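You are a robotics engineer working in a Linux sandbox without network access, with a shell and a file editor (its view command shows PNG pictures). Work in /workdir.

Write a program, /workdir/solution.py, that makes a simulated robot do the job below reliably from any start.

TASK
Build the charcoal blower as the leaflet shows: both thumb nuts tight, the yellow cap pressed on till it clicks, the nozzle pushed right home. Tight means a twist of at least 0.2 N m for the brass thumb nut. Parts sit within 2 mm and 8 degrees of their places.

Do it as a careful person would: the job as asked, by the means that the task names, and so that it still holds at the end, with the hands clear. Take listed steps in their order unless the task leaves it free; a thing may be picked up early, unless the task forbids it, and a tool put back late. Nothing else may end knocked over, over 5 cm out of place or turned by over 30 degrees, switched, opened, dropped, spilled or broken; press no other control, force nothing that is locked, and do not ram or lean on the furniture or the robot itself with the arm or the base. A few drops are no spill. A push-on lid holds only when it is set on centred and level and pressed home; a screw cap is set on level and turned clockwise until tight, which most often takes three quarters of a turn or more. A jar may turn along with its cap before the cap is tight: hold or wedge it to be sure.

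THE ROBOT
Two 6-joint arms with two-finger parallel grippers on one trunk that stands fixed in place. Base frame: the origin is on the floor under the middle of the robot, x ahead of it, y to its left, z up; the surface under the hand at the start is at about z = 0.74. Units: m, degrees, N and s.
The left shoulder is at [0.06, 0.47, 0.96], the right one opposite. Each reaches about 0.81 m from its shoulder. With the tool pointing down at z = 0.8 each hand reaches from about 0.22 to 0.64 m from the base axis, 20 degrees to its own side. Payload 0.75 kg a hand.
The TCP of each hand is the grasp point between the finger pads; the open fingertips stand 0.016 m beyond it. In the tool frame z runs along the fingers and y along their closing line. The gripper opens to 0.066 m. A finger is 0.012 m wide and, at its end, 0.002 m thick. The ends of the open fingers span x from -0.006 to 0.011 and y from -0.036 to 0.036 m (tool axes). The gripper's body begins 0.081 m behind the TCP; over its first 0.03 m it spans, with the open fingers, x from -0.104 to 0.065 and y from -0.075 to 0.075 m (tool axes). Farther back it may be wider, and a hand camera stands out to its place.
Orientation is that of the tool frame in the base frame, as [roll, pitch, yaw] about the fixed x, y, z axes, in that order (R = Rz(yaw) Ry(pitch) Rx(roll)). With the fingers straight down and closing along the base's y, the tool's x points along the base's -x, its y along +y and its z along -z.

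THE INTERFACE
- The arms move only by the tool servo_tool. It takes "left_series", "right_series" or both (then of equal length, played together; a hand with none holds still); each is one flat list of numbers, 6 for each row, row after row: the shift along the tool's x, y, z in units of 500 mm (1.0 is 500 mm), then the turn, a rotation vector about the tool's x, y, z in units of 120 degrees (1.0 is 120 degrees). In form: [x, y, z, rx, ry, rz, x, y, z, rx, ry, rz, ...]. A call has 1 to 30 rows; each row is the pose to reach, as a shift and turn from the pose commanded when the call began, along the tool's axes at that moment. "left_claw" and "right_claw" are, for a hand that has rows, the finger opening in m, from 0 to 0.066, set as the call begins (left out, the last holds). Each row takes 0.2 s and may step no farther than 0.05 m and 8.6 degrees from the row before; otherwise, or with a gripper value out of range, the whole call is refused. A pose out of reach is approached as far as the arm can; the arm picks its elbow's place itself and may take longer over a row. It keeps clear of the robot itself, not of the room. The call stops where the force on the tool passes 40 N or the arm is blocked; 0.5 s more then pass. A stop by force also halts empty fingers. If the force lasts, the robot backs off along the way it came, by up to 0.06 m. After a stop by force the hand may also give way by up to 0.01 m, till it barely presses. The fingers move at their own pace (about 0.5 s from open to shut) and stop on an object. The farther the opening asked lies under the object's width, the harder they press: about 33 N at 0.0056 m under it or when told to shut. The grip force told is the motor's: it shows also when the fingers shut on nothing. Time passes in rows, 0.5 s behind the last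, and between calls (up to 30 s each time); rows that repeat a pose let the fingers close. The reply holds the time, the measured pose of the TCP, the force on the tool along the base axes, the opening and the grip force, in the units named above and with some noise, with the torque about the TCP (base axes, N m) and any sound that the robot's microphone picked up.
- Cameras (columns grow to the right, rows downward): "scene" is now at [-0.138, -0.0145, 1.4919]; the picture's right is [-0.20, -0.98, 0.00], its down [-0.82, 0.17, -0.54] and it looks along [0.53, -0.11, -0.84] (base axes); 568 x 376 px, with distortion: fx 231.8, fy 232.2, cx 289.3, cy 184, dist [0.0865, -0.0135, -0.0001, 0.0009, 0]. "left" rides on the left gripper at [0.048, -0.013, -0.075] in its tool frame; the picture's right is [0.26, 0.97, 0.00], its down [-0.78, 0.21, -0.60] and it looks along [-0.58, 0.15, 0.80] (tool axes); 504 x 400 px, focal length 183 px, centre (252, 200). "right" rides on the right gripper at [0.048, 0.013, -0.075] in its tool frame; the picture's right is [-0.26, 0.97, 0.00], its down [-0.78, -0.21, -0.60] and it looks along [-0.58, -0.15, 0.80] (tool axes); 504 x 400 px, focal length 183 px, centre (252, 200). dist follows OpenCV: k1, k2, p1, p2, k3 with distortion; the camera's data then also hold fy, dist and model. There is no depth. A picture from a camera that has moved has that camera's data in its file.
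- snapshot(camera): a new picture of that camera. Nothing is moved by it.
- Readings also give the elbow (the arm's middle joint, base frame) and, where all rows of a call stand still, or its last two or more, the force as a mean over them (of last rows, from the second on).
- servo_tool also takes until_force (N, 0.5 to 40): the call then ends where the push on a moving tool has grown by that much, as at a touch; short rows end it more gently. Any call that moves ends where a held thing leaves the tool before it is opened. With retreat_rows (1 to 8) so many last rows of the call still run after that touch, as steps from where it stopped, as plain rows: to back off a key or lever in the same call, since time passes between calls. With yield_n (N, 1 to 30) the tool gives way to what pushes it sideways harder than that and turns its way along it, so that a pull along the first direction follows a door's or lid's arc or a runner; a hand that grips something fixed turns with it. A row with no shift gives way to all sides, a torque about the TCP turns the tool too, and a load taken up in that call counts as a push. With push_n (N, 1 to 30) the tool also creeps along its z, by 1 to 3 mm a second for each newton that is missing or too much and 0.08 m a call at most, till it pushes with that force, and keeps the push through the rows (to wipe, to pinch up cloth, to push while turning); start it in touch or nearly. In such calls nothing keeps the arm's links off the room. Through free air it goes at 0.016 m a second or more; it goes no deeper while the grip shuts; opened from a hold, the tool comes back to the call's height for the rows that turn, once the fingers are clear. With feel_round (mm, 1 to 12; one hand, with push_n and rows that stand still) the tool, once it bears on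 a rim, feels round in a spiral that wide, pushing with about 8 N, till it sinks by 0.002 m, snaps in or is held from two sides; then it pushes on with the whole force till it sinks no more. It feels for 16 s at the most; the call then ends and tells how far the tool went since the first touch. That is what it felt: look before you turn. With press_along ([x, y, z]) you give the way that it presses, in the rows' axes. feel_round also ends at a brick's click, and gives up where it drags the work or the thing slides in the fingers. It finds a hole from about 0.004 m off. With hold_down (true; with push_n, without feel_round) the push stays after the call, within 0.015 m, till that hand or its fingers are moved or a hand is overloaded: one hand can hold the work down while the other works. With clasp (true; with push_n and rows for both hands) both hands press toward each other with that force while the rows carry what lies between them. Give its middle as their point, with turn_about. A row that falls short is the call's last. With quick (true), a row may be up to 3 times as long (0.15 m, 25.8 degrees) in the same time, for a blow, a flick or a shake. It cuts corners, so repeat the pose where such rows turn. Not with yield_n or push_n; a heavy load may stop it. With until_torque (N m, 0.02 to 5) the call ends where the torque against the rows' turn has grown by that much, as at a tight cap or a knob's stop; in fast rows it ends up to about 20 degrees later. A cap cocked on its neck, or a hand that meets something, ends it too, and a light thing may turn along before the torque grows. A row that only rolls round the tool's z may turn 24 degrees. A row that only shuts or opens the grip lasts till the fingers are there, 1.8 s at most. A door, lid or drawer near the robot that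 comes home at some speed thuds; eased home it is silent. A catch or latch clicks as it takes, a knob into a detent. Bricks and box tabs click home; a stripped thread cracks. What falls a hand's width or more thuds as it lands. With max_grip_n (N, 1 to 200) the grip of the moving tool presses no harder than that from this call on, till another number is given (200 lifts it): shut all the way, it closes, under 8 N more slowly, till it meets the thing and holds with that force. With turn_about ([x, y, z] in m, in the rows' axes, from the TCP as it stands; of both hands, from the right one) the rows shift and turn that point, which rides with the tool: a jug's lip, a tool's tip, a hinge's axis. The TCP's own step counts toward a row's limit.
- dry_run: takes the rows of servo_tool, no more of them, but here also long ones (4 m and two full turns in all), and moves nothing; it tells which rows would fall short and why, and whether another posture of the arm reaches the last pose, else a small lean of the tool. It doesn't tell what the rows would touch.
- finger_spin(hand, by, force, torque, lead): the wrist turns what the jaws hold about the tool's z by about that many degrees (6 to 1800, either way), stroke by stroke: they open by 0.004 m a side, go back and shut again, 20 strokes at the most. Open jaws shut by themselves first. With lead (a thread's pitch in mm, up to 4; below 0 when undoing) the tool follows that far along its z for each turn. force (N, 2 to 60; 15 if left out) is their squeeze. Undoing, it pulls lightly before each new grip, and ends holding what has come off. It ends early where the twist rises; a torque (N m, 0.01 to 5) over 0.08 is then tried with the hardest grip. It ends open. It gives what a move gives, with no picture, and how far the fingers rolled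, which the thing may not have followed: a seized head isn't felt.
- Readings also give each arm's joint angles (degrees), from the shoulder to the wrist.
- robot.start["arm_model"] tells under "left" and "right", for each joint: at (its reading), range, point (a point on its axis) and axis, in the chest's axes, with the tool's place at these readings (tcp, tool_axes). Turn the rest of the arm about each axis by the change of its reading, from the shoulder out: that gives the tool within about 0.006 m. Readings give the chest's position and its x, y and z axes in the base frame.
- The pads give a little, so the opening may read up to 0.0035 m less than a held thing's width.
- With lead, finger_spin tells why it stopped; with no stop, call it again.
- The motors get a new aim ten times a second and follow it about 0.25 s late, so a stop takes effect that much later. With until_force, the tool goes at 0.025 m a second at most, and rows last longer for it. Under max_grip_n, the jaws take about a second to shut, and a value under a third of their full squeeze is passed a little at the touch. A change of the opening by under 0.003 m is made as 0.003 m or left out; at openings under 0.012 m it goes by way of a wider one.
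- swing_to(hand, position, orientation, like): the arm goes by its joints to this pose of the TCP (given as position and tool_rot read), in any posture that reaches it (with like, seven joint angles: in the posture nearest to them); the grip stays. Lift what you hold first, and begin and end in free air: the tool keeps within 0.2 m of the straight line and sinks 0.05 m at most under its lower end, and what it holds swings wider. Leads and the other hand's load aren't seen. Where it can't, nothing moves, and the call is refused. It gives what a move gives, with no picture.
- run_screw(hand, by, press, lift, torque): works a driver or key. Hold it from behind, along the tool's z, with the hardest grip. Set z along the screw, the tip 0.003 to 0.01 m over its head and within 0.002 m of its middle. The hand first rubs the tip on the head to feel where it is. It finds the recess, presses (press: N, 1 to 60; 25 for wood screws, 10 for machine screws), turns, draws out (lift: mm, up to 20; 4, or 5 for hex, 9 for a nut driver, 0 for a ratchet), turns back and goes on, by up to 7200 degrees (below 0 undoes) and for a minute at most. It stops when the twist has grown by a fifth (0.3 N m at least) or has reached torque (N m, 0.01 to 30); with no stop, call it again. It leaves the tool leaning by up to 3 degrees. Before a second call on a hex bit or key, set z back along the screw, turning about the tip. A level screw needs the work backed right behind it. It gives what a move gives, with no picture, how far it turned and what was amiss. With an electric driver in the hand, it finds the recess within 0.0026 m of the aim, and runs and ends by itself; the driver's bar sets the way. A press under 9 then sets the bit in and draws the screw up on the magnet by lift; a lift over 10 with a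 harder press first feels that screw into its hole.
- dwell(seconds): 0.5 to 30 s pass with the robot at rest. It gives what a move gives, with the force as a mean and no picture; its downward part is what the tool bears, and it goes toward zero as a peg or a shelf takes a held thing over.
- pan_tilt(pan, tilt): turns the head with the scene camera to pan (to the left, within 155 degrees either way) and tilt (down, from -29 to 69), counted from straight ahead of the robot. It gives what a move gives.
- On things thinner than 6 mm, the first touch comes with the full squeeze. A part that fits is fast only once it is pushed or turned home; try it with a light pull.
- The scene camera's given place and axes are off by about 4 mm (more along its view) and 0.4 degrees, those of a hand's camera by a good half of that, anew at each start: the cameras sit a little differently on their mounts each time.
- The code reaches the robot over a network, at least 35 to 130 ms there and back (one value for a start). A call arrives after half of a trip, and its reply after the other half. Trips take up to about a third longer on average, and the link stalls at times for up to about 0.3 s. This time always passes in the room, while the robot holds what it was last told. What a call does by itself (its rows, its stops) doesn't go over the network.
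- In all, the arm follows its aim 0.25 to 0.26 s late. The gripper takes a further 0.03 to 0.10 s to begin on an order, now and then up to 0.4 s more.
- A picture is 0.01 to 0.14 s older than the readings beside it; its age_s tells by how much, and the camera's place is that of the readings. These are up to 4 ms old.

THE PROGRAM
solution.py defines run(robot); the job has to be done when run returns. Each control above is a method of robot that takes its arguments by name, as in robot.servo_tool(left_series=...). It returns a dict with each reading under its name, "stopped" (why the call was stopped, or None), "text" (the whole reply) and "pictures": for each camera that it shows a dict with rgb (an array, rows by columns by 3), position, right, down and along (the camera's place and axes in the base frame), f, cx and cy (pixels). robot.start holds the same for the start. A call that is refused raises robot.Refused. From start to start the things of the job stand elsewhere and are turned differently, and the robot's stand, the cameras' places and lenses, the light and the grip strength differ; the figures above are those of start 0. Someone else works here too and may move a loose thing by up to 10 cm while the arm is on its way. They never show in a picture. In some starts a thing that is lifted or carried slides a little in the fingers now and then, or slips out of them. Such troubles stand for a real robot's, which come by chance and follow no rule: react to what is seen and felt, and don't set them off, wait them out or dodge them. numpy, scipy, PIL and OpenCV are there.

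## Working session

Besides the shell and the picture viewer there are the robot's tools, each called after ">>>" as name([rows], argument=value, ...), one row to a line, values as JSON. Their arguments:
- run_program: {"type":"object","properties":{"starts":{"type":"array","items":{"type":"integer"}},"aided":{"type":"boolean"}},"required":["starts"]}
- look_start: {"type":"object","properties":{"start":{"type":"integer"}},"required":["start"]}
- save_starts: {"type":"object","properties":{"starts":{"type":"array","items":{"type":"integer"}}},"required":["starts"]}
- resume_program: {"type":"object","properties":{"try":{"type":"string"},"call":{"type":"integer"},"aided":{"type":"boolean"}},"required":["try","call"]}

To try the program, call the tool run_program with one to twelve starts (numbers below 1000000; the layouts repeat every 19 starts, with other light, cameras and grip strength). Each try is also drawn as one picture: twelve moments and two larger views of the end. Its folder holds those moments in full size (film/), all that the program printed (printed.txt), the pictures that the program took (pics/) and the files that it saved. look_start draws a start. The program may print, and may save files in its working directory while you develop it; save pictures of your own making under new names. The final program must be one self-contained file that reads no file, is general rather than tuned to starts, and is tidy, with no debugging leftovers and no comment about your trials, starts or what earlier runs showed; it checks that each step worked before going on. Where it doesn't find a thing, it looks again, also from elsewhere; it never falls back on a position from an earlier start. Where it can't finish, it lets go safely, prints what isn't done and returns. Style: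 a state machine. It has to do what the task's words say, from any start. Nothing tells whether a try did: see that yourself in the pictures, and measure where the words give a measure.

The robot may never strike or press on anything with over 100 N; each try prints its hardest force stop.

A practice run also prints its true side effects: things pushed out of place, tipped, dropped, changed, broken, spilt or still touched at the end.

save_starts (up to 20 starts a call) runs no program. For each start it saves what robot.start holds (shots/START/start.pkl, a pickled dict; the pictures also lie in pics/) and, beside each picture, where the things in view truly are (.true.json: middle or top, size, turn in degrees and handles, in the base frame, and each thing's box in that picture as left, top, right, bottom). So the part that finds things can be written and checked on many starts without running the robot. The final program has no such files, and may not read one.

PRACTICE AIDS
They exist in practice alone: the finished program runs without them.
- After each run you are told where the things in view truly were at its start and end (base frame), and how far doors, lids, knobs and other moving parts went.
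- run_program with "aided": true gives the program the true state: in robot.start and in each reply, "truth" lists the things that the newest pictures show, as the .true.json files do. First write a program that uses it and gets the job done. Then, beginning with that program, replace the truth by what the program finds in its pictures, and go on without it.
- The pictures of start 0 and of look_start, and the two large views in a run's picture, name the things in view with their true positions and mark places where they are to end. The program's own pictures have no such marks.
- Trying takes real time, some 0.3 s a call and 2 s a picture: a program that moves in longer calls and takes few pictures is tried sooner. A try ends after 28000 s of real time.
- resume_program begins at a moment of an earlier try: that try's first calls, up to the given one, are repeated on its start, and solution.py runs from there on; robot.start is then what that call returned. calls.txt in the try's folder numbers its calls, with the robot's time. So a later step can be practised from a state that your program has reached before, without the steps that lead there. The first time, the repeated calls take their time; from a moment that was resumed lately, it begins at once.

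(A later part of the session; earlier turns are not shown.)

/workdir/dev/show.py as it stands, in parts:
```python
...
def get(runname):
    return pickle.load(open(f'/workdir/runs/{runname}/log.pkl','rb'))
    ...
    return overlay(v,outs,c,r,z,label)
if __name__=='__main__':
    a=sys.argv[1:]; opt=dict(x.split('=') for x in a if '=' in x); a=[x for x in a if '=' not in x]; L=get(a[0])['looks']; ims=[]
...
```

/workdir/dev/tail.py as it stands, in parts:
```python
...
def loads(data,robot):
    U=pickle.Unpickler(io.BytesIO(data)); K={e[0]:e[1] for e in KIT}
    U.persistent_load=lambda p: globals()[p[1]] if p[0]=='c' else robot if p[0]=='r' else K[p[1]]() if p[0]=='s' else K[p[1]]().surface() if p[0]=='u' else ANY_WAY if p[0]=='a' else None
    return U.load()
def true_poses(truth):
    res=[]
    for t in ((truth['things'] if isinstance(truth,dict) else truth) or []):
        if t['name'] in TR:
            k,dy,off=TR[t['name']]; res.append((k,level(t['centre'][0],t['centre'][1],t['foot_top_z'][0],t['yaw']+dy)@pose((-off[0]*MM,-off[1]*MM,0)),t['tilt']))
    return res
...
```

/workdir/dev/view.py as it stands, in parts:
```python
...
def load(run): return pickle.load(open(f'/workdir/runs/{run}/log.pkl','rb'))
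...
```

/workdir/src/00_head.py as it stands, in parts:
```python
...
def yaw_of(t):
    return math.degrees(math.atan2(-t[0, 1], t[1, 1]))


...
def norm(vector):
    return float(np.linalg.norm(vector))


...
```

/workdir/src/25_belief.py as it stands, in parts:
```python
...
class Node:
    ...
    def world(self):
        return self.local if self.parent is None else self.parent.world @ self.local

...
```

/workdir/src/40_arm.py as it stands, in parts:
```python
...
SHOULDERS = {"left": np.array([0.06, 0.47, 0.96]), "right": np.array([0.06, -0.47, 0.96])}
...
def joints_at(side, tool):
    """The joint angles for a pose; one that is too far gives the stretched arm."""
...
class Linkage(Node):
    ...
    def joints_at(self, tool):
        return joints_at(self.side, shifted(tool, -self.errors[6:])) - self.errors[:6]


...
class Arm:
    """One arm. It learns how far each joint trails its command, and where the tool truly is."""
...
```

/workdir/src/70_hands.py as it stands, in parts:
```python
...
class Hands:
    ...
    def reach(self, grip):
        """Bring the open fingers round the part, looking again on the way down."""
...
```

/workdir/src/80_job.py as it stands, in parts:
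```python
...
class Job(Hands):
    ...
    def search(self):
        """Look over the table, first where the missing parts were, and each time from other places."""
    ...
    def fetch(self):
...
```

```bash
cd /workdir/dev; cat > moves.py <<'E'
"""moves.py RUN...: parts that changed place while lying"""
from show import *
for pat in sys.argv[1:]:
  for f in sorted(glob.glob(f'/workdir/runs/{pat}*/log.pkl')):
    r=f.split('/')[-2]; L=pickle.load(open(f,'rb'))['looks']; last={}; takes=[(int(l[1:l.index(']')]),l.split()[2]) for l in open(f.replace('log.pkl','out.txt')) if '] take ' in l]
    gaps=[int(l[1:l.index(']')]) for l in open(f.replace('log.pkl','out.txt')) if ']   gap ' in l]
    held=[(g,[k for n,k in takes if n<=g][-1]) for g in gaps]
    for i,l in enumerate(L):
        TP=true_poses(l['truth']); names=[k for k,_,_ in TP]
        for k,T,tl in TP:
            if k=='nut':
                if names.count(k)<2: continue
                p=np.array(sorted([t[:2,3] for kk,t,_ in TP if kk=='nut'],key=lambda p:p[1])).ravel()
            else: p=T[:2,3]
            if k in last and norm(p-last[k][0])>0.008 and T[2,3]<0.745 and not any(last[k][1]-3<=g<=l['n']+3 and n==k.split()[0] for g,n in held) and (k!='case' or norm(p-last[k][0])>0.02):
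                rr=lambda p: min(norm(p[:2]-s[:2]) for s in SHOULDERS.values())
                print(r,k,f'looks {last[k][2]}-{i} calls {last[k][1]}-{l["n"]}',last[k][0].round(3),p.round(3),f'd={norm(p-last[k][0])*1000:.0f} reach {rr(last[k][0]):.2f}>{rr(p):.2f}',l['state'])
            if T[2,3]<0.745 or k=='nut': last[k]=p,l['n'],i
            else: last.pop(k,None)
E
time python3 moves.py 035 036 037 040
```

```text
035_start101 fan looks 49-50 calls 196-200 [0.43 0.2 ] [0.39 0.19] d=40 reach 0.46>0.44 fetch
035_start101 fan looks 50-51 calls 200-203 [0.39 0.19] [0.38 0.18] d=19 reach 0.44>0.43 recover
035_start101 nozzle looks 182-183 calls 801-803 [ 0.25 -0.12] [ 0.25 -0.11] d=12 reach 0.40>0.41 enter
035_start101 nozzle looks 183-184 calls 803-807 [ 0.25 -0.11] [ 0.26 -0.09] d=17 reach 0.41>0.43 slide_on
035_start102 bush looks 20-21 calls 55-60 [0.42 0.07] [ 0.48 -0.01] d=96 reach 0.54>0.62 clear_way
035_start102 nozzle looks 198-199 calls 870-874 [ 0.24 -0.12] [ 0.24 -0.1 ] d=21 reach 0.39>0.41 slide_on
035_start103 bush looks 35-36 calls 133-137 [ 0.69 -0.23] [ 0.74 -0.26] d=60 reach 0.67>0.71 fetch
035_start103 nozzle looks 183-184 calls 815-827 [ 0.24 -0.11] [ 0.24 -0.1 ] d=15 reach 0.40>0.41 enter
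035_start103 nozzle looks 184-185 calls 827-830 [ 0.24 -0.1 ] [ 0.24 -0.08] d=16 reach 0.41>0.43 slide_on
035_start104 nut looks 75-76 calls 360-362 [0.25 0.05 0.45 0.2 ] [0.25 0.05 0.44 0.17] d=33 reach 0.46>0.46 fetch
035_start104 nut looks 76-77 calls 362-366 [0.25 0.05 0.44 0.17] [0.25 0.05 0.44 0.13] d=39 reach 0.46>0.46 fetch
035_start104 nozzle looks 186-187 calls 922-924 [ 0.24 -0.11] [ 0.25 -0.1 ] d=8 reach 0.40>0.41 enter
035_start104 nozzle looks 187-188 calls 924-928 [ 0.25 -0.1 ] [ 0.25 -0.08] d=20 reach 0.41>0.43 slide_on
036_start105 nozzle looks 161-162 calls 698-706 [ 0.24 -0.13] [ 0.24 -0.12] d=8 reach 0.39>0.39 enter
036_start105 nozzle looks 162-163 calls 706-710 [ 0.24 -0.12] [ 0.24 -0.1 ] d=20 reach 0.39>0.41 slide_on
036_start107 nozzle looks 152-153 calls 649-651 [ 0.25 -0.12] [ 0.25 -0.11] d=8 reach 0.40>0.41 enter
036_start107 nozzle looks 154-155 calls 653-657 [ 0.25 -0.11] [ 0.26 -0.09] d=20 reach 0.41>0.43 slide_on
036_start108 nozzle looks 163-164 calls 702-704 [ 0.26 -0.11] [ 0.26 -0.1 ] d=12 reach 0.41>0.42 enter
036_start108 nozzle looks 164-165 calls 704-708 [ 0.26 -0.1 ] [ 0.26 -0.08] d=18 reach 0.42>0.43 slide_on
036_start109 nozzle looks 172-173 calls 782-784 [ 0.26 -0.11] [ 0.26 -0.1 ] d=8 reach 0.41>0.41 enter
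036_start109 nozzle looks 173-174 calls 784-788 [ 0.26 -0.1 ] [ 0.26 -0.09] d=20 reach 0.41>0.43 slide_on
036_start110 nozzle looks 153-154 calls 734-736 [ 0.24 -0.11] [ 0.24 -0.1 ] d=8 reach 0.40>0.41 enter
036_start110 nozzle looks 154-155 calls 736-740 [ 0.24 -0.1 ] [ 0.25 -0.08] d=20 reach 0.41>0.43 slide_on
036_start111 nozzle looks 162-163 calls 725-727 [ 0.24 -0.12] [ 0.24 -0.11] d=9 reach 0.40>0.41 enter
036_start111 nozzle looks 163-164 calls 727-731 [ 0.24 -0.11] [ 0.25 -0.09] d=19 reach 0.41>0.43 slide_on
036_start112 nozzle looks 178-179 calls 821-825 [ 0.26 -0.11] [ 0.26 -0.09] d=21 reach 0.41>0.43 slide_on
037_start113 nozzle looks 183-184 calls 837-839 [ 0.25 -0.12] [ 0.26 -0.11] d=9 reach 0.40>0.41 enter
037_start113 nozzle looks 185-186 calls 841-845 [ 0.26 -0.11] [ 0.26 -0.09] d=20 reach 0.41>0.43 slide_on
037_start115 nozzle looks 155-156 calls 714-718 [ 0.24 -0.1 ] [ 0.25 -0.09] d=20 reach 0.41>0.43 slide_on
037_start116 nozzle looks 154-155 calls 701-705 [ 0.27 -0.12] [ 0.27 -0.1 ] d=20 reach 0.41>0.43 slide_on
037_start117 nozzle looks 220-221 calls 929-933 [ 0.24 -0.11] [ 0.25 -0.09] d=22 reach 0.40>0.42 slide_on
037_start118 nozzle looks 158-159 calls 708-710 [ 0.26 -0.11] [ 0.26 -0.1 ] d=13 reach 0.41>0.42 enter
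037_start118 nozzle looks 159-160 calls 710-714 [ 0.26 -0.1 ] [ 0.26 -0.09] d=15 reach 0.42>0.43 slide_on
037_start119 nozzle looks 164-165 calls 730-734 [ 0.25 -0.12] [ 0.25 -0.1 ] d=20 reach 0.40>0.42 slide_on
037_start120 cap looks 25-26 calls 77-79 [ 0.47 -0.15] [ 0.46 -0.11] d=40 reach 0.52>0.54 clear_way
037_start120 cap looks 26-27 calls 79-82 [ 0.46 -0.11] [ 0.46 -0.05] d=56 reach 0.54>0.58 recover
037_start120 nozzle looks 170-171 calls 765-767 [ 0.26 -0.13] [ 0.26 -0.12] d=9 reach 0.40>0.40 enter
037_start120 nozzle looks 171-172 calls 767-771 [ 0.26 -0.12] [ 0.26 -0.1 ] d=20 reach 0.40>0.42 slide_on
037_start122 plate looks 63-64 calls 298-300 [0.61 0.32] [0.54 0.36] d=88 reach 0.58>0.49 fetch
037_start122 nozzle looks 180-181 calls 849-853 [ 0.24 -0.11] [ 0.25 -0.09] d=19 reach 0.41>0.42 slide_on
037_start123 nozzle looks 152-153 calls 660-662 [ 0.24 -0.12] [ 0.24 -0.11] d=11 reach 0.39>0.41 enter
037_start123 nozzle looks 153-154 calls 662-666 [ 0.24 -0.11] [ 0.25 -0.09] d=17 reach 0.41>0.42 slide_on
037_start124 cap looks 31-32 calls 110-117 [ 0.46 -0.12] [ 0.39 -0.08] d=79 reach 0.54>0.51 clear_way
037_start124 nozzle looks 180-181 calls 827-829 [ 0.23 -0.12] [ 0.24 -0.11] d=8 reach 0.39>0.40 enter
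037_start124 nozzle looks 181-182 calls 829-833 [ 0.24 -0.11] [ 0.24 -0.09] d=20 reach 0.40>0.42 slide_on
040_start125 nozzle looks 164-165 calls 751-753 [ 0.24 -0.12] [ 0.24 -0.12] d=8 reach 0.39>0.40 enter
040_start125 nozzle looks 165-166 calls 753-757 [ 0.24 -0.12] [ 0.24 -0.1 ] d=21 reach 0.40>0.42 slide_on
040_start126 nozzle looks 160-161 calls 765-767 [ 0.24 -0.12] [ 0.24 -0.11] d=8 reach 0.40>0.40 enter
040_start126 nozzle looks 161-162 calls 767-771 [ 0.24 -0.11] [ 0.24 -0.09] d=20 reach 0.40>0.42 slide_on
040_start127 plate looks 51-52 calls 202-204 [0.57 0.33] [0.61 0.4 ] d=87 reach 0.53>0.55 fetch
040_start127 nozzle looks 161-162 calls 696-700 [ 0.25 -0.11] [ 0.26 -0.09] d=20 reach 0.41>0.43 slide_on
040_start128 nozzle looks 164-165 calls 767-769 [ 0.26 -0.12] [ 0.26 -0.1 ] d=12 reach 0.41>0.42 enter
040_start128 nozzle looks 165-166 calls 769-773 [ 0.26 -0.1 ] [ 0.26 -0.09] d=16 reach 0.42>0.43 slide_on
040_start129 red gear looks 25-26 calls 75-87 [ 0.32 -0.11] [ 0.22 -0.1 ] d=97 reach 0.44>0.40 draw_case
040_start129 nut looks 59-60 calls 211-219 [0.37 0.1  0.53 0.1 ] [0.44 0.09 0.37 0.1 ] d=173 reach 0.48>0.54 recover
040_start130 case looks 108-109 calls 512-524 [0.3 0. ] [ 0.26 -0.03] d=51 reach 0.53>0.48 screw
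040_start131 nozzle looks 173-174 calls 848-850 [ 0.25 -0.12] [ 0.25 -0.11] d=8 reach 0.40>0.41 enter
040_start131 nozzle looks 174-175 calls 850-854 [ 0.25 -0.11] [ 0.26 -0.09] d=19 reach 0.41>0.43 slide_on
040_start132 nozzle looks 172-173 calls 792-796 [ 0.26 -0.1 ] [ 0.26 -0.08] d=20 reach 0.41>0.43 slide_on
040_start134 nozzle looks 155-156 calls 678-682 [ 0.24 -0.11] [ 0.25 -0.09] d=22 reach 0.41>0.43 slide_on
040_start136 fan looks 29-30 calls 92-103 [0.46 0.02] [0.45 0.05] d=31 reach 0.60>0.57 draw_case
040_start136 bush looks 31-32 calls 105-108 [ 0.47 -0.41] [ 0.51 -0.5 ] d=100 reach 0.41>0.45 fetch
real	0m4.475s
user	0m2.372s
sys	0m1.729s
```

```bash
cd /workdir; cat dev/part.sh; head -50 runs/040_start129/out.txt | cut -c1-190; cat dev/try.py
```

```text
#!/bin/bash
# part.sh RUN from to [names regex] : the log between two call numbers, with only some parts' errors
awk -v a=$2 -v b=$3 '{n=substr($1,2)+0} n>=a&&n<=b' /workdir/runs/$1*/out.txt | python3 -c "
import sys,re
k=sys.argv[1]
for l in sys.stdin:
    l=l.rstrip().replace('red g:','red:')
    if ' look ' in l:
        h,t=l.split('|'); l=h+' '.join(w for w in t.split() if re.match(k,w))
    print(l[:150])" "${4:-.}"
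[0] == begin t=0
[0]  look 0 l | 
[0]  look 1 r +nozzle +cream gear +nut | nozzl:-10,-4,-0,-1d cream:-7,0,0,-1d nut:-1,-1,-0
[2] == search t=10
[4]  look 2 r +crank | crank:8,-2,-0,1d
[6]  look 3 r +bush | bush:1,-2,-0
[8]  look 4 r | 
[10]  look 5 r | 
[12]  look 6 r +case +cap | case:-0,-0,-0,0d cap:0,-1,-0
[14]  look 7 r | 
[16]  look 8 r | 
[20]  look 9 l | 
[22]  look 10 l +plate +fan | plate:3,-1,0,0d fan:-0,-1,-0,-0d
[24]  look 11 l | 
[26]  look 12 l | 
[28]  look 13 l +nut | nut:1,-2,0
[30]  look 14 l | 
[32]  look 15 l | 
[32] == take_stock t=67
[32] == clear_way t=67
[32] take nut left lean 0 askew 3  [0.41 0.08]
[34]  look 16 l | nut:0,-1,-0
[37]  look 17 l | nut:0,-1,-0
[40]   gap 23.3 of 25.4
[43]  look 18 l | nut:0,-1,0
[48]  look 19 l | nut:0,-1,0
[48] == take_stock t=88
[48] == clear_way t=88
[48] take cap right lean 12 askew -3  [ 0.45 -0.04]
[52]  look 20 r | cap:1,-2,0
[58]  look 21 r | cap:1,-2,0
[61]   gap 20.7 of 22.2
[64]  look 22 r | cap:1,-2,-1 bush:-0,-3,-0
[69]  look 23 r | cap:1,-1,-0 bush:-0,-3,-0
[69] == take_stock t=118
[69] == draw_case t=118
[69] take case right lean 30 askew 44  [ 0.58 -0.02]
[71]  look 24 r | case:-1,-2,0,-0d
[75]  look 25 r | case:-1,-2,0,-0d
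[81]   gap 5.2 of 5.0
[87]  look 26 r | case:0,-1,0,-0d
[87] == take_stock t=145
[87] == fetch t=145
[87] take bush right lean 0 askew 7  [ 0.48 -0.3 ]
[89]  look 27 r | crank:1,-3,0,0d cap:1,-1,0 bush:-0,-3,-0
[92]  look 28 r | crank:1,-3,0,0d cap:1,-1,0 bush:0,-3,-0
[95]   gap 14.4 of 16.0
[96] == line_up t=162
[98]  look 29 r | case:-0,-1,0,-0d bush:0,-1,0
[100]  look 30 r | case:-0,-1,0,-0d bush:0,-1,-0,t1
"""try.py RUN part look... : all trials of discovery near the true part"""
from show import *
r=glob.glob('/workdir/runs/'+sys.argv[1].replace('_','_start'))[0].split('/')[-1]; name=sys.argv[2].replace('_',' '); L=get(r)['looks']; ims=[]
for i in map(int,sys.argv[3:]):
    l=L[i]; job=loads(l['job'],None); pic=dict(l['pic']); pic['rgb']=cv2.imdecode(pic['rgb'],1); arm=[a for a in job.rig.arms if a.side==l['side']][0]; S=job.sight
    T=[T for k,T,_ in true_poses(l['truth']) if k==name]
    if not T: continue
    part=[p for p in job.named(name) if not p.known or len(job.named(name))==1][0]; part.known=False; T=min(T,key=lambda T:T[2,3])
    S.discover=lambda v:None; v=S.look(arm,pic); px=v.project(apply(inverse(v.camera.world)@T,part.middle))
    if not((px>0).all() and (px<v.size).all()): continue
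    patches=cv2.morphologyEx(((v.tints==part.tints[0])&v.table&~v.explained).astype(np.uint8),cv2.MORPH_OPEN,np.ones((3,3)))
    n,lab,st,ce=cv2.connectedComponentsWithStats(patches); o=[]
    for k in range(1,n):
        if norm(ce[k]-px)<40:
            patch=lab==k; F=S.fit; ms=[]
            S.fit=lambda v,p:(ms.append(F(v,p)),ms[-1])[1]
            res=list(S.try_patch(v,part,patch)); S.fit=F
            o.append(f"[n{patch.sum()} w{v.table[grown(patch,2)&~patch].mean():.2f} "+' '.join(f"s{m.support:.2f}c{m.colour:.2f}h{m.share:.2f}v{(patch&grown(m.mask,2)).sum()/patch.sum():.2f}" for m in ms if m)+f" ok{len(res)}]")
    print(i,l['side'],'bar %.2f'%part.bar,*o)
    part.known=False; im=draw(job,arm,v,apply(T,part.middle),60,2.5,str(i)); v.rgb=v.rgb.copy(); v.rgb[patches>0]=(255,0,0); ims+=[im,draw(job,arm,v,apply(T,part.middle),60,2.5,str(i),False)]
sheet(ims[:12],4)
```

```bash
cd /workdir/dev; python3 try.py 040_129 red_gear $(seq 0 15)
```

```text
1 right bar 0.65 [n1569 w1.00 s0.48c1.00h0.99v1.00 s0.46c1.00h0.99v1.00 s0.44c0.99h1.00v1.00 ok0]
2 right bar 0.65 [n632 w1.00 s0.39c0.98h1.00v1.00 s0.38c0.97h1.00v1.00 s0.38c0.97h0.99v1.00 ok0]
3 right bar 0.65 [n2068 w1.00 s0.62c0.99h0.99v1.00 s0.62c0.99h0.99v1.00 s0.57c0.99h0.99v1.00 ok0]
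9 left bar 0.65 [n46 w0.63  ok0]
10 left bar 0.65
```

View /workdir/viz/a.png

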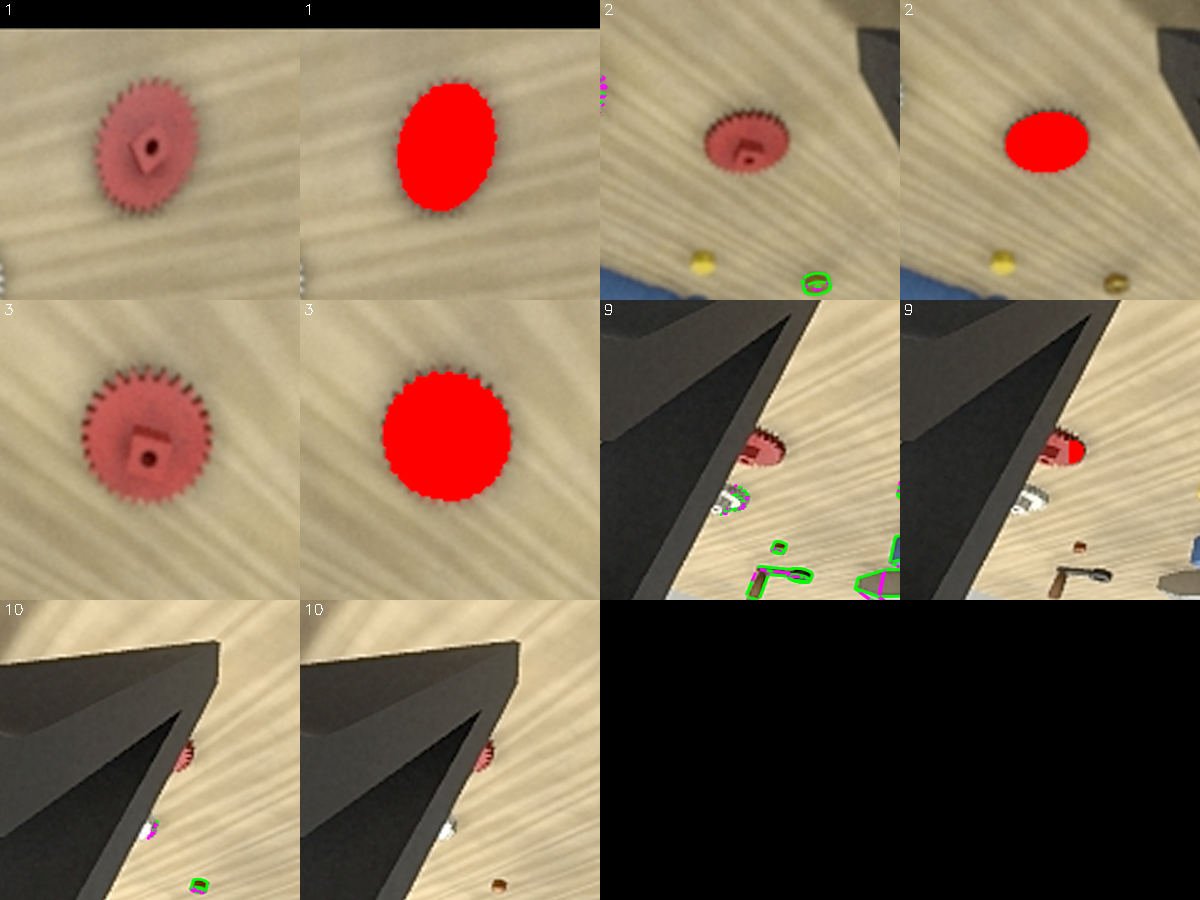

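```bash
cd /workdir; dev/part.sh 040_start130 355 690 'nut|case' | grep -v 'look [0-9]* [lr] *$' | cut -c1-170
```

```text
[358]  look 82 l case:-2,-3,0,-1d nut:1,-2,-0 nut:-0,-2,-0
[362] servo_tool stopped in row 23 (left hand): the torque grew by the amount asked; the commanded pose is now the measured one
[362]   off [-0.1 -0.2  0.5] yaw 0.0 tilt 1.7
[362] == tighten t=568
[366]  look 83 l case:-2,-3,0,-1d nut:1,-2,-0 nut:-1,-3,0
[375]   off [-0.1 -0.2 -0.2] yaw -0.0 tilt 1.7
[375] == check t=584
[377]  look 84 l case:-2,-3,0,-1d nut:-0,-3,0
[377]   off [-0.1 -0.2 -0.2] yaw 0.0 tilt 1.7
[377] == take_stock t=586
[377] == fetch t=586
[377] take nut right lean 12 askew 23  [0.3  0.11]
[392]   settle failed 10 [ -5.08 -11.29 246.08] [-3.74  8.11  1.72] [ 65.  44.  28.   7.  87. -25.]
[392] >> Setback in fetch: the hand doesn't get to the nut.
[392] == recover t=613
[395] == take_stock t=617
[395] == fetch t=617
[395] take nut right lean 12 askew 23  [0.3  0.11]
[397]  look 87 r nut:1,-2,-0 nut:-0,-3,0
[408]   settle failed 10 [-16.03 -34.8  -12.57] [ 1.98 -4.74 -0.72] [ 65.  55.  55.   8.  64. -26.]
[408] >> Setback in fetch: the hand doesn't get to the nut.
[408] == recover t=637
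[411]  look 88 r nut:3,1,-0
[411] == take_stock t=640
[411] == fetch t=640
[411] take nut right lean 12 askew 23  [0.3  0.11]
[413]  look 89 r nut:3,0,-0
[421]  look 90 r nut:3,0,-0
[432]   settle failed 10 [-4.88  2.69 -1.28] [0.23 0.4  0.17] [ 66.  66.  38.   8.  64. -26.]
[433]   gap 23.6 of 25.4
[436]  look 91 r case:1,-2,0,-2d nut:-2,-3,1,t1
[441]  look 92 r case:1,-2,0,-2d nut:-1,-3,0
[441] == take_stock t=685
[441] == fetch t=685
[441] take nut right lean 0 askew -76  [ 0.35 -0.11]
[443]  look 93 r case:1,-2,0,-2d nut:-0,-3,0
[454]   settle failed 10 [5.31 6.3  6.58] [1.38 0.2  0.16] [50. 35. 91.  3. 53. 74.]
[454] >> Setback in fetch: the hand doesn't get to the nut.
[454] == recover t=706
[457]  look 94 r case:1,-2,0,-2d nut:-0,-3,0
[457] == take_stock t=709
[457] == fetch t=709
[457] take nut right lean 0 askew 44  [ 0.35 -0.11]
[459]  look 95 r case:1,-2,0,-2d nut:-0,-2,0
[470]  look 96 r case:1,-1,0,-2d nut:-0,-2,0
[475]   gap 23.6 of 25.4
[476] == line_up t=738
[478]  look 97 r case:1,-1,0,-1d nut:1,-3,1
[480]  look 98 r case:1,-1,0,-1d nut:1,-3,1,t2
[484]  look 99 r case:1,-1,0,-1d nut:1,-2,1,t2
[489]  look 100 r case:1,-1,0,-1d nut:1,-2,1,t2
[489]   off [ 0.5  0.  16.3] yaw 0.0 tilt 0.2
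[489] == enter t=754
[491]  look 101 r case:1,-1,0,-1d nut:1,-1,1,t2
[492]   off [-0.4 -0.9 13.3] yaw -0.0 tilt 0.2
[492] == line_up t=762
[494]  look 102 r case:1,-1,0,-1d nut:0,-2,2,t5
[496]  look 103 r case:1,-2,0,-1d nut:1,-2,1,t4
[501]  look 104 r case:0,-2,0,-1d nut:1,-2,2,t3
[502]  look 105 r case:0,-2,0,-1d nut:1,-2,1,t3
[502]   off [-0.2 -0.3 15.4] yaw -0.0 tilt 0.2
[502] == enter t=771
[504]  look 106 r case:0,-2,0,-1d nut:0,-2,0
[505]   off [ 0.  -0.   6.2] yaw -0.0 tilt 0.1
[505] == check t=779
[507]  look 107 r case:0,-2,0,-1d nut:0,-2,0
[507]   off [ 0.1 -0.1  6.3] yaw -0.0 tilt 0.2
[507] == screw t=780
[510] swing_to stops so far: 1, the hardest at 40 N stopped (right hand): the force on the tool passed its limit at 40 N (the readings are from after 
[512]  look 108 r case:1,-3,0,-1d nut:1,-4,-0
[534]   settle failed 10 [-7.32  3.78 -5.05] [0.14 0.26 0.88] [  56.   37.   84.    3.   58. -123.]
[535] >> Setback in screw: the fingers missed the nut.
[535]   off [0.3 0.  5.5] yaw 0.0 tilt 0.1
[535] == recover t=820
[538] == take_stock t=823
[538] == check t=823
[544] >> Setback in check: the nut isn't in its place.
[544]   off [0.3 0.  5.6] yaw 0.0 tilt 0.1
[544] == recover t=838
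[547] == take_stock t=843
[547] == search t=843
[577] == take_stock t=890
[577] == search t=890
[609] == take_stock t=949
[609] == search t=949
[635]  look 153 l +nut nut:387,603,-44
[635] == take_stock t=988
[635] == fetch t=988
[635] take nut left lean 22 askew 31  [0.57 0.6 ]
[637]  look 154 l nut:385,603,-44
[640]  look 155 l -nut 
[640] >> Setback in fetch: the nut doesn't show where it was.
[640] == recover t=999
[643]  look 156 l +nut nut:388,610,-40
[643] == take_stock t=1003
[643] == fetch t=1003
[643] take nut left lean 0 askew 45 rough [0.57 0.61]
[645]  look 157 l nut:382,597,-44
[645] >> Setback in fetch: the nut lies elsewhere.
[645] == recover t=1006
[648]  look 158 l nut:384,600,-44
[648] == take_stock t=1009
[648] == fetch t=1009
[648] take nut left lean 22 askew -29  [0.57 0.6 ]
[650]  look 159 l nut:382,606,-44
[653]  look 160 l nut:382,606,-44
[656]   gap 26.4 of 25.4
[660]  look 161 l nut:53,-24,-32
[665]  look 162 l nut:58,-29,-49
[665] == take_stock t=1040
[665] == fetch t=1040
[665] take nut right lean 0 askew 36  [ 0.35 -0.12]
[669]  look 163 r nut:61,-35,-49
[675]  look 164 r nut:61,-36,-49
[678]   gap 26.4 of 25.4
[679] == line_up t=1070
[681]  look 165 r nut:42,28,33
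[681] >> Setback in line_up: the case doesn't show where it was.
[681]   off [-2.2 -1.1 37.9] yaw 0.0 tilt 0.9
[681] == recover t=1072
[683]  look 166 r nut:39,-64,-28
[688]  look 167 r nut:39,-62,-49
[688] == take_stock t=1083
[688] == search t=1083
```

View /workdir/runs/040_start130/film.png

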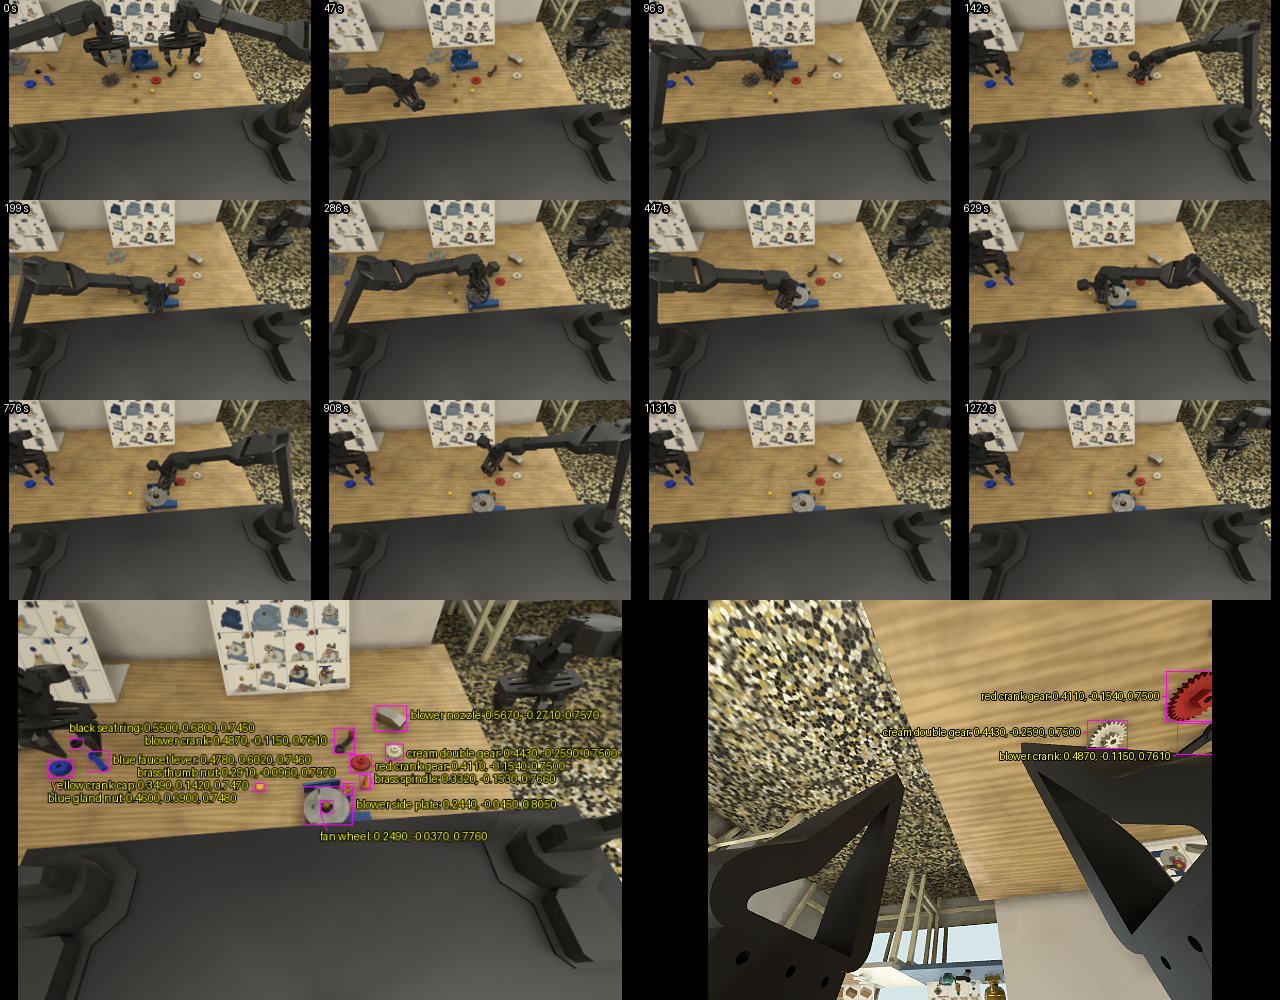

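```bash
cd /workdir/dev; cat > tmp.py <<'E'
from show import *
D=get('040_start130')
for n,k,kw,rep in D['calls']:
    if 376<=n<=397 or 505<=n<=514:
        t=[l for l in rep['text'].split('\n') if not l.startswith(('left','right','clock','chest','head','truth'))]
        print(n,k,rep['clock'],'L',np.round(rep['left_position'],3),'R',np.round(rep['right_position'],3),np.round(rep['right_joint angles']),np.round(rep['right_ft_force']),kw.get('position',''),' '.join(t)[:330])
E
python3 tmp.py
```

```text
376 servo_tool 585.7 L [0.25 0.05 0.85] R [ 0.34 -0.47  0.96] [ -1. -12.   0. 122.   3.  68.  -1.] [-0.  0.  0.]  
378 servo_tool 596.7 L [0.34 0.47 0.96] R [ 0.34 -0.47  0.96] [ -1. -12.   0. 122.   3.  68.  -1.] [-1.  1. -0.]  
379 swing_to 597.5 L [0.34 0.47 0.96] R [ 0.34 -0.47  0.96] [ -1. -12.   0. 122.   3.  68.  -1.] [ 0. -0.  0.] [0.33891238116717487, 0.47426982470284507, 0.970108643651114] 
380 servo_tool 602.4 L [0.34 0.47 0.96] R [0.29 0.1  0.94] [ 65.  58.   0.  19.   8.  92. -24.] [1. 0. 1.]  
382 servo_tool 603.7 L [0.34 0.47 0.96] R [0.29 0.1  0.94] [ 65.  58.   0.  18.   8.  92. -24.] [3. 4. 0.]  
383 servo_tool 604.5 L [0.34 0.47 0.96] R [0.29 0.1  0.95] [ 65.  58.   0.  16.   8.  94. -24.] [-2. -5. -1.]  
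384 servo_tool 605.4 L [0.34 0.47 0.96] R [0.29 0.1  0.96] [ 65.  58.   0.  14.   8.  96. -24.] [ 0.  1. -2.]  
385 servo_tool 606.4 L [0.34 0.47 0.96] R [0.29 0.1  0.96] [ 65.  59.   0.  12.   8.  96. -24.] [ 1.  1. -2.]  
386 servo_tool 607.4 L [0.34 0.47 0.96] R [0.29 0.1  0.97] [ 65.  59.   0.  12.   8.  96. -24.] [-1.  2. -2.]  
387 servo_tool 608.4 L [0.34 0.47 0.96] R [0.29 0.1  0.98] [ 65.  59.   0.  11.   8.  96. -24.] [ 1.  1. -3.]  
388 servo_tool 609.2 L [0.34 0.47 0.96] R [0.29 0.1  0.98] [ 65.  56.   0.  16.   8.  93. -25.] [ 1.  4. -1.]  
389 servo_tool 610.2 L [0.34 0.47 0.96] R [0.29 0.1  1.  ] [ 65.  52.   0.  20.   7.  92. -25.] [-0.  2. -2.]  
390 servo_tool 611.1 L [0.34 0.47 0.96] R [0.29 0.1  1.02] [ 65.  49.   0.  22.   7.  91. -25.] [ 4. 10.  2.]  
391 servo_tool 612.1 L [0.34 0.47 0.96] R [0.29 0.1  1.03] [ 65.  46.   0.  25.   7.  88. -25.] [ 5. 11.  3.]  
392 servo_tool 613.1 L [0.34 0.47 0.96] R [0.29 0.09 1.04] [ 65.  44.   0.  28.   7.  87. -25.] [4. 9. 2.]  
393 servo_tool 614.6 L [0.34 0.47 0.96] R [0.29 0.09 1.04] [ 65.  44.   0.  28.   7.  87. -26.] [3. 7. 1.]  
394 servo_tool 616.8 L [0.34 0.47 0.96] R [0.29 0.09 0.95] [ 65.  38.   0.  58.   8.  63. -28.] [4. 8. 1.]  
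396 servo_tool 625.0 L [0.34 0.47 0.96] R [0.29 0.09 0.85] [ 65.  50.   0.  53.   8.  64. -27.] [-0.  1.  2.]  
505 servo_tool 778.9 L [0.34 0.47 0.96] R [ 0.33 -0.06  0.81] [55. 35.  0. 88.  3. 52. -1.] [1. 1. 1.]  
506 servo_tool 780.5 L [0.34 0.47 0.96] R [ 0.33 -0.07  0.86] [55. 29.  0. 87.  3. 59. -1.] [ 1. -1. -3.]  
508 servo_tool 783.0 L [0.34 0.47 0.96] R [ 0.33 -0.07  0.86] [55. 29.  0. 87.  3. 59. -1.] [ 0. -0. -3.]  
509 servo_tool 784.7 L [0.34 0.47 0.96] R [ 0.33 -0.07  0.81] [55. 36.  0. 85.  3. 58. -1.] [-1.  0.  0.]  
510 swing_to 786.0 L [0.34 0.47 0.96] R [ 0.34 -0.06  0.8 ] [55. 39.  0. 82.  3. 58. -2.] [-0.  0.  4.] [0.3385816122697876, -0.0512533441808698, 0.790630477007622] stops so far: 1, the hardest at 40 N stopped (right hand): the force on the tool passed its limit at 40 N (the readings are from after the stop); the commanded pose is now the measured one
511 servo_tool 788.0 L [0.34 0.47 0.96] R [ 0.34 -0.06  0.8 ] [  55.   39.    0.   82.    2.   58. -125.] [2. 2. 2.]  stops so far: 1, the hardest at 40 N
513 servo_tool 789.9 L [0.34 0.47 0.96] R [ 0.34 -0.06  0.81] [  56.   39.    0.   81.    2.   59. -125.] [-3. -5. -1.]  stops so far: 1, the hardest at 40 N
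514 servo_tool 790.8 L [0.34 0.47 0.96] R [ 0.34 -0.06  0.81] [  56.   39.    0.   81.    2.   59. -125.] [ 1.  3. -1.]  stops so far: 1, the hardest at 40 N
```

```bash
cd /workdir/dev; cat > tmp.py <<'E'
from show import *
D=get('040_start130')
for n,k,kw,rep in D['calls']:
    if n in(380,382): print(n,[k for k in rep if not k.startswith(('left','right'))]); print('\n'.join(l[:200] for l in rep['text'].split('\n') if not l.startswith(('left','truth','chest'))))
job=loads([c for c in D['checks'] if c[0]==377 and c[1]=='fetch'][0][2],None)
class Stop(BaseException): pass
def play(self,commands,claw=None,**o):
    if self.side=='right':
        for c in commands: print(c[:3,3].round(3),joints_at('right',c).round(1))
        raise Stop
Arm.play=play; Arm.swing=lambda *a:None
try: job.fetch()
except Stop: pass
E
python3 tmp.py; grep -n '^38[0-3]' ../runs/040_start130/calls.txt | cut -c1-300
```

```text
380 ['stopped', 'text', 'clock', 'chest position', 'chest axes', 'head pan, tilt']
clock: 602.4
right_position: [0.2939, 0.1017, 0.9413]
right_tool_rot: [177.7, 13.5, -90.0]
right_ft_force: [0.6, 0.3, 1.1]
right_moment: [-0.02, 0.05, -0.05]
right_finger_gap: 0.066
right_gripper_force: 0.1
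right_joint angles: [65.3, 58.1, 0.0, 18.9, 7.7, 91.7, -24.0]
right_elbow: [0.18, -0.2101, 1.068]
right hand out of reach, approached as far as the arm can: row 21 (row 21: joint 3 at its end (1 is at the shoulder); short by 0.012 m and 1.0 degrees)
right joints allow a turn about the tool's z of: [190.0, -150.0]
head pan, tilt: [-4.7, 58.8]
382 ['stopped', 'text', 'clock', 'chest position', 'chest axes', 'head pan, tilt']
clock: 603.7
right_position: [0.2931, 0.1002, 0.9437]
right_tool_rot: [177.6, 13.1, -89.9]
right_ft_force: [3.0, 4.5, 0.5]
right_moment: [-0.08, 0.07, 0.0]
right_finger_gap: 0.0391
right_gripper_force: 0.0
right_joint angles: [65.3, 58.1, 0.0, 18.5, 7.7, 92.5, -24.1]
right_elbow: [0.18, -0.2101, 1.068]
right hand out of reach, approached as far as the arm can: row 1 (row 1: the arm is stretched; short by 0.026 m and 0.0 degrees)
right joints allow a turn about the tool's z of: [200.0, -150.0]
head pan, tilt: [-4.7, 58.8]
[ 0.34 -0.46  0.97] [ -0.5 -13.1 121.8   2.6  68.4  -1. ]
[ 0.37 -0.43  0.97] [  4.6  -8.3 117.    3.1  67.7  -3.3]
[ 0.39 -0.4   0.97] [  9.5  -4.1 112.4   3.5  67.3  -5.3]
[ 0.41 -0.37  0.97] [ 14.5   0.  107.6   3.9  67.3  -7.4]
[ 0.42 -0.33  0.97] [ 19.5   4.1 102.5   4.3  67.6  -9.4]
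[ 0.43 -0.28  0.97] [ 24.6   8.3  97.1   4.8  68.2 -11.4]
[ 0.43 -0.24  0.97] [ 29.6  12.4  91.3   5.2  69.  -13.3]
[ 0.43 -0.19  0.97] [ 34.7  16.7  85.1   5.5  70.2 -15.2]
[ 0.43 -0.17  0.97] [ 37.3  18.8  81.9   5.7  70.9 -16. ]
[ 0.42 -0.14  0.97] [ 39.8  21.2  78.3   5.9  71.8 -17. ]
[ 0.42 -0.12  0.97] [ 42.4  23.4  74.9   6.1  72.6 -17.8]
[ 0.41 -0.09  0.97] [ 44.9  25.9  70.9   6.3  73.7 -18.7]
[ 0.4  -0.07  0.97] [ 47.5  28.3  67.    6.5  74.8 -19.5]
[ 0.39 -0.04  0.97] [ 50.   31.1  62.4   6.7  76.3 -20.4]
[ 0.38 -0.02  0.97] [ 52.6  33.7  57.8   6.8  77.8 -21.2]
[0.36 0.01 0.97] [ 55.1  37.   52.3   7.   79.7 -21.9]
[0.35 0.03 0.97] [ 57.7  40.2  46.5   7.2  81.8 -22.6]
[0.33 0.06 0.97] [ 60.3  44.5  38.8   7.4  84.9 -23.3]
[0.31 0.08 0.97] [ 62.9  48.5  31.4   7.5  87.9 -24. ]
[0.29 0.1  0.97] [ 65.4  58.6  11.9   7.8  96.9 -24. ]
[0.29 0.1  0.94] [ 65.4  51.7  32.3   7.8  82.9 -25.2]
[0.29 0.1  0.89] [ 65.4  51.7  41.    7.9  74.3 -26. ]
[0.29 0.1  0.86] [ 65.4  53.   43.9   8.   70.7 -26.4]
[0.29 0.1  0.83] [ 65.4  55.   45.7   8.1  67.6 -26.7]
[0.29 0.1  0.83] [ 65.4  55.   45.7   8.1  67.6 -26.7]
380:380 602.4 s servo_tool
381:381 602.5 s snapshot
382:382 603.7 s servo_tool
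383:383 604.5 s servo_tool
```

```bash
cd /workdir/dev; cat > texts.py <<'E'
import sys,glob,pickle,re,collections
exec(open('show.py').read().split("if __name__")[0])
C=collections.Counter(); ex={}
for pat in sys.argv[1:]:
  for f in sorted(glob.glob(f'/workdir/runs/{pat}*/log.pkl')):
    for n,k,kw,rep in pickle.load(open(f,'rb'))['calls']:
        for l in rep['text'].split('\n'):
            if re.match(r'(left|right)_|clock|chest|head|truth|(left|right) joints allow|stops so far',l): continue
            key=re.sub(r'[-\d.]+','#',re.sub('left|right','S',l))[:150]; C[key]+=1; ex[key]=f.split('/')[-2],n
for k,v in C.most_common(): print(v,ex[k],k)
E
python3 texts.py 035 036 037 040; sed -n 1,40p show.py
```

```text
65 ('040_start134', 460) stopped in row # (S hand): the torque grew by the amount asked; the commanded pose is now the measured one
31 ('040_start134', 635) heard: snap
24 ('040_start125', 763) S hand out of reach, approached as far as the arm can: row # (row #: the arm would meet the robot's body; short by # m and # degrees)
17 ('040_start135', 233) stopped in row # (S hand): the held thing S the tool; the commanded pose is now the measured one
4 ('040_start130', 388) S hand out of reach, approached as far as the arm can: row # (row #: the arm is stretched; short by # m and # degrees)
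1 ('040_start130', 380) S hand out of reach, approached as far as the arm can: row # (row #: joint # at its end (# is at the shoulder); short by # m and # degrees)
1 ('040_start130', 510) stopped (S hand): the force on the tool passed its limit at # N (the readings are from after the stop); the commanded pose is now the measured one
1 ('040_start132', 530) heard: thud
"""show.py RUN look... : re-run looks offline and draw the outlines"""
from lib import *
import glob
import builtins
_t=open('/workdir/dev/tail.py').read(); _run=run; exec(_t); 
def get(runname):
    return pickle.load(open(f'/workdir/runs/{runname}/log.pkl','rb'))
def redo(l,do=True):
    job=loads(l['job'],None); pic=dict(l['pic']); pic['rgb']=cv2.imdecode(pic['rgb'],1); arm=[a for a in job.rig.arms if a.side==l['side']][0]
    v=job.sight.look(arm,pic) if do else None
    return job,arm,pic,v
def draw(job,arm,v,focus=None,r=70,z=3,label='',dots=True):
    outs=[]
    for p in job.parts:
        if p.known and dots:
            pl=inverse(arm.camera.world)@p.world
            if pl[2,3]>0.02: outs.append(Outline(v,p.shape,pl,job.sight.screens(v,p)).search(1.5))
    c=np.array([252,200.]) if focus is None else v.project(apply(inverse(arm.camera.world),focus))
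    return overlay(v,outs,c,r,z,label)
if __name__=='__main__':
    a=sys.argv[1:]; opt=dict(x.split('=') for x in a if '=' in x); a=[x for x in a if '=' not in x]; L=get(a[0])['looks']; ims=[]
    for i in a[1:]:
        job,arm,pic,v=redo(L[int(i)]); f=opt.get('f'); r=float(opt.get('r',90))
        print(i,*[f'{p.name}:s{p.match.support:.2f},c{p.match.colour:.2f},h{p.match.share:.2f},u{p.match.surprise:.1f}' for p in job.parts if p.match and norm(p.centre-arm.pose[:3,3])<0.13])
        if f=='all': ims.append(draw(job,arm,v,None,252,1,i,opt.get('d','1')=='1')[52:452]); continue
        focus=min(job.named(f.replace('_',' ')),key=lambda p:norm(p.centre-arm.pose[:3,3])).centre if f else apply(arm.pose,(0.004,0,0.02))
        ims.append(draw(job,arm,v,focus,r,float(opt.get('w',420))/2/r,i,opt.get('d','1')=='1'))
    sheet(ims,min(len(ims),int(opt.get('c',3))))
```

```bash
cd /workdir/dev; cat > tmp.py <<'E'
from show import *
import re
for f in sorted(glob.glob('/workdir/runs/03[5-7]*/log.pkl')+glob.glob('/workdir/runs/040*/log.pkl')):
    D=pickle.load(open(f,'rb'))
    for n,k,kw,rep in D['calls']:
        m=re.search(r'(left|right) hand out of reach.*?: (row.*)',rep['text'])
        if m and 'body' in m[2]:
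            s=m[1]; st=[c for c in D['checks'] if c[0]<n][-1]; job=loads(st[2],None)
            print(f.split('/')[-2],n,st[1],job.done,s,np.array(rep[s+'_position'])*1000,np.round(rep[s+'_tool_rot']),np.round(rep[s+'_joint angles']),rep[s+'_finger_gap'],re.sub('the arm.*body; ','',m[2]),'case',job.case.world[:2,3]*1000,round(yaw_of(job.case.world)))
E
python3 tmp.py; python3 show.py 040_start129 $(grep -o 'look [0-9]* r' ../runs/040_start129/out.txt | awk '$2>=104 && $2<=150{print $2}' | head -9) f=all d=0 >/dev/null
```

```text
035_start103 813 line_up 9 right [ 234.8 -151.7  775.7] [-179.   23.  -93.] [ 55.  19.   0. 133.  57.  14. -86.] 0.034 row 1 (row 1: short by 0.004 m and 1.0 degrees) case [296.23 -15.78] -8
035_start103 836 push_home 9 right [ 233.4 -124.   813.4] [-179.   28.  -94.] [ 57.  14.   0. 132.  53.  15. -77.] 0.053 row 4 (row 4: short by 0.005 m and 0.0 degrees) case [297.32 -14.13] -8
035_start103 839 push_home 9 right [ 233.  -128.7  807.3] [-178.   27.  -92.] [ 57.  15.   0. 132.  54.  14. -82.] 0.053 row 1 (row 1: short by 0.003 m and 0.0 degrees) case [297.32 -14.13] -8
035_start103 842 push_home 9 right [ 232.2 -129.4  806.3] [-178.   27.  -92.] [ 57.  15.   0. 132.  52.  15. -79.] 0.053 row 1 (row 1: short by 0.004 m and 0.0 degrees) case [297.32 -14.13] -8
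035_start103 848 push_home 9 right [ 235.5 -125.4  780.6] [-178.   25.  -93.] [ 58.  20.   0. 130.  54.  12. -80.] 0.053 row 3 (row 3: short by 0.003 m and 0.0 degrees) case [297.32 -14.13] -8
035_start103 854 push_home 9 right [ 236.8 -123.1  777. ] [-178.   25.  -93.] [ 58.  21.   0. 130.  57.  11. -83.] 0.053 row 1 (row 1: short by 0.006 m and 2.0 degrees) case [297.32 -14.13] -8
035_start104 84 draw_case 0 left [246.6 -18.7 776.4] [-178.    0.  105.] [68. 47.  0. 71.  2. 62. -8.] 0.0043 row 2 (row 2: short by 0.008 m and 1.0 degrees) case [588.15 141.36] 2
035_start104 85 draw_case 0 left [244.5 -19.5 776.4] [-178.    0.  105.] [69. 47.  0. 71.  2. 62. -8.] 0.0041 row 1 (row 1: short by 0.008 m and 1.0 degrees) case [588.15 141.36] 2
035_start104 86 draw_case 0 left [244.1 -19.7 776.4] [-178.    0.  104.] [69. 47.  0. 71.  2. 62. -8.] 0.0041 row 1 (row 1: short by 0.005 m and 1.0 degrees) case [588.15 141.36] 2
035_start104 638 fetch 7 right [ 236.6 -518.5  785.5] [179.   2.  31.] [-13.   1.   0. 156.  -5.  24. 141.] 0.0461 row 1 (row 1: short by 0.009 m and 0.0 degrees) case [309.76  -1.03] -9
035_start104 644 fetch 7 right [ 198.8 -518.6  843.6] [-179.    7.   29.] [-14. -18.   0. 155.  -5.  49. 141.] 0.0461 row 1 (row 1: short by 0.003 m and 1.0 degrees) case [309.76  -1.03] -9
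035_start104 645 fetch 7 right [ 198.8 -518.6  843.7] [-179.    7.   29.] [-14. -18.   0. 155.  -5.  49. 141.] 0.0461 row 1 (row 1: short by 0.005 m and 1.0 degrees) case [309.76  -1.03] -9
035_start104 647 fetch 7 right [ 199.1 -518.7  843.9] [-179.    7.   29.] [-14. -18.   0. 155.  -5.  49. 141.] 0.0461 row 1 (row 1: short by 0.004 m and 0.0 degrees) case [309.76  -1.03] -9
035_start104 648 fetch 7 right [ 199.2 -518.7  844. ] [-179.    7.   29.] [-14. -18.   0. 155.  -5.  49. 141.] 0.0461 row 2 (row 2: short by 0.003 m and 0.0 degrees) case [309.76  -1.03] -9
035_start104 934 push_home 9 right [ 238.  -119.9  801.3] [-178.   13.  -98.] [ 62.  19.   0. 121.   6.  27. -25.] 0.0531 row 5 (row 5: short by 0.004 m and 0.0 degrees) case [308.65  -1.73] -9
036_start105 130 draw_case 0 right [234.4 -15.1 776.4] [-178.   27.  -95.] [ 66.  31.   0. 109.  25.  16. -41.] 0.0047 row 1 (row 1: short by 0.003 m and 0.0 degrees) case [591.05  -4.19] 1
036_start110 715 line_up 9 right [ 238.  -152.6  771.1] [ 179.   22. -102.] [ 56.  20.   0. 133.  49.  12. -69.] 0.034 row 1 (row 1: short by 0.003 m and 1.0 degrees) case [300.16  -2.71] -10
036_start110 746 push_home 9 right [ 239.1 -140.8  804.3] [ 180.   24. -102.] [ 57.  14.   0. 132.  40.  14. -59.] 0.053 row 4 (row 4: short by 0.007 m and 0.0 degrees) case [300.13  -2.81] -10
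037_start123 672 push_home 9 right [ 235.3 -135.1  806. ] [-178.   14.  -97.] [ 61.  16.   0. 124.   8.  26. -29.] 0.053 row 4 (row 4: short by 0.008 m and 0.0 degrees) case [300.21 -13.43] -8
037_start123 680 push_home 9 right [ 235.3 -127.7  778.7] [-178.   14.  -97.] [ 61.  21.   0. 123.   9.  22. -29.] 0.053 row 3 (row 3: short by 0.009 m and 0.0 degrees) case [300.21 -13.43] -8
037_start124 839 push_home 9 right [ 233.6 -146.5  807.7] [-178.   11.  -93.] [ 60.  16.   0. 124.   5.  30. -31.] 0.053 row 4 (row 4: short by 0.01 m and 0.0 degrees) case [302.62  -7.02] -10
037_start124 850 push_home 9 right [ 235.1 -142.5  784.8] [-178.   11.  -94.] [ 60.  20.   0. 124.   7.  26. -32.] 0.0528 row 2 (row 2: short by 0.008 m and 0.0 degrees) case [302.62  -7.02] -10
037_start124 855 push_home 9 right [ 234.  -136.   769.9] [-178.   11.  -93.] [ 61.  23.   0. 123.   8.  24. -34.] 0.0526 row 1 (row 1: short by 0.01 m and 1.0 degrees) case [302.62  -7.02] -10
040_start125 763 push_home 9 right [ 234.2 -137.5  811.8] [-178.   16.  -96.] [ 60.  14.   0. 126.  12.  25. -34.] 0.053 row 4 (row 4: short by 0.009 m and 0.0 degrees) case [293.55 -11.72] -6
```

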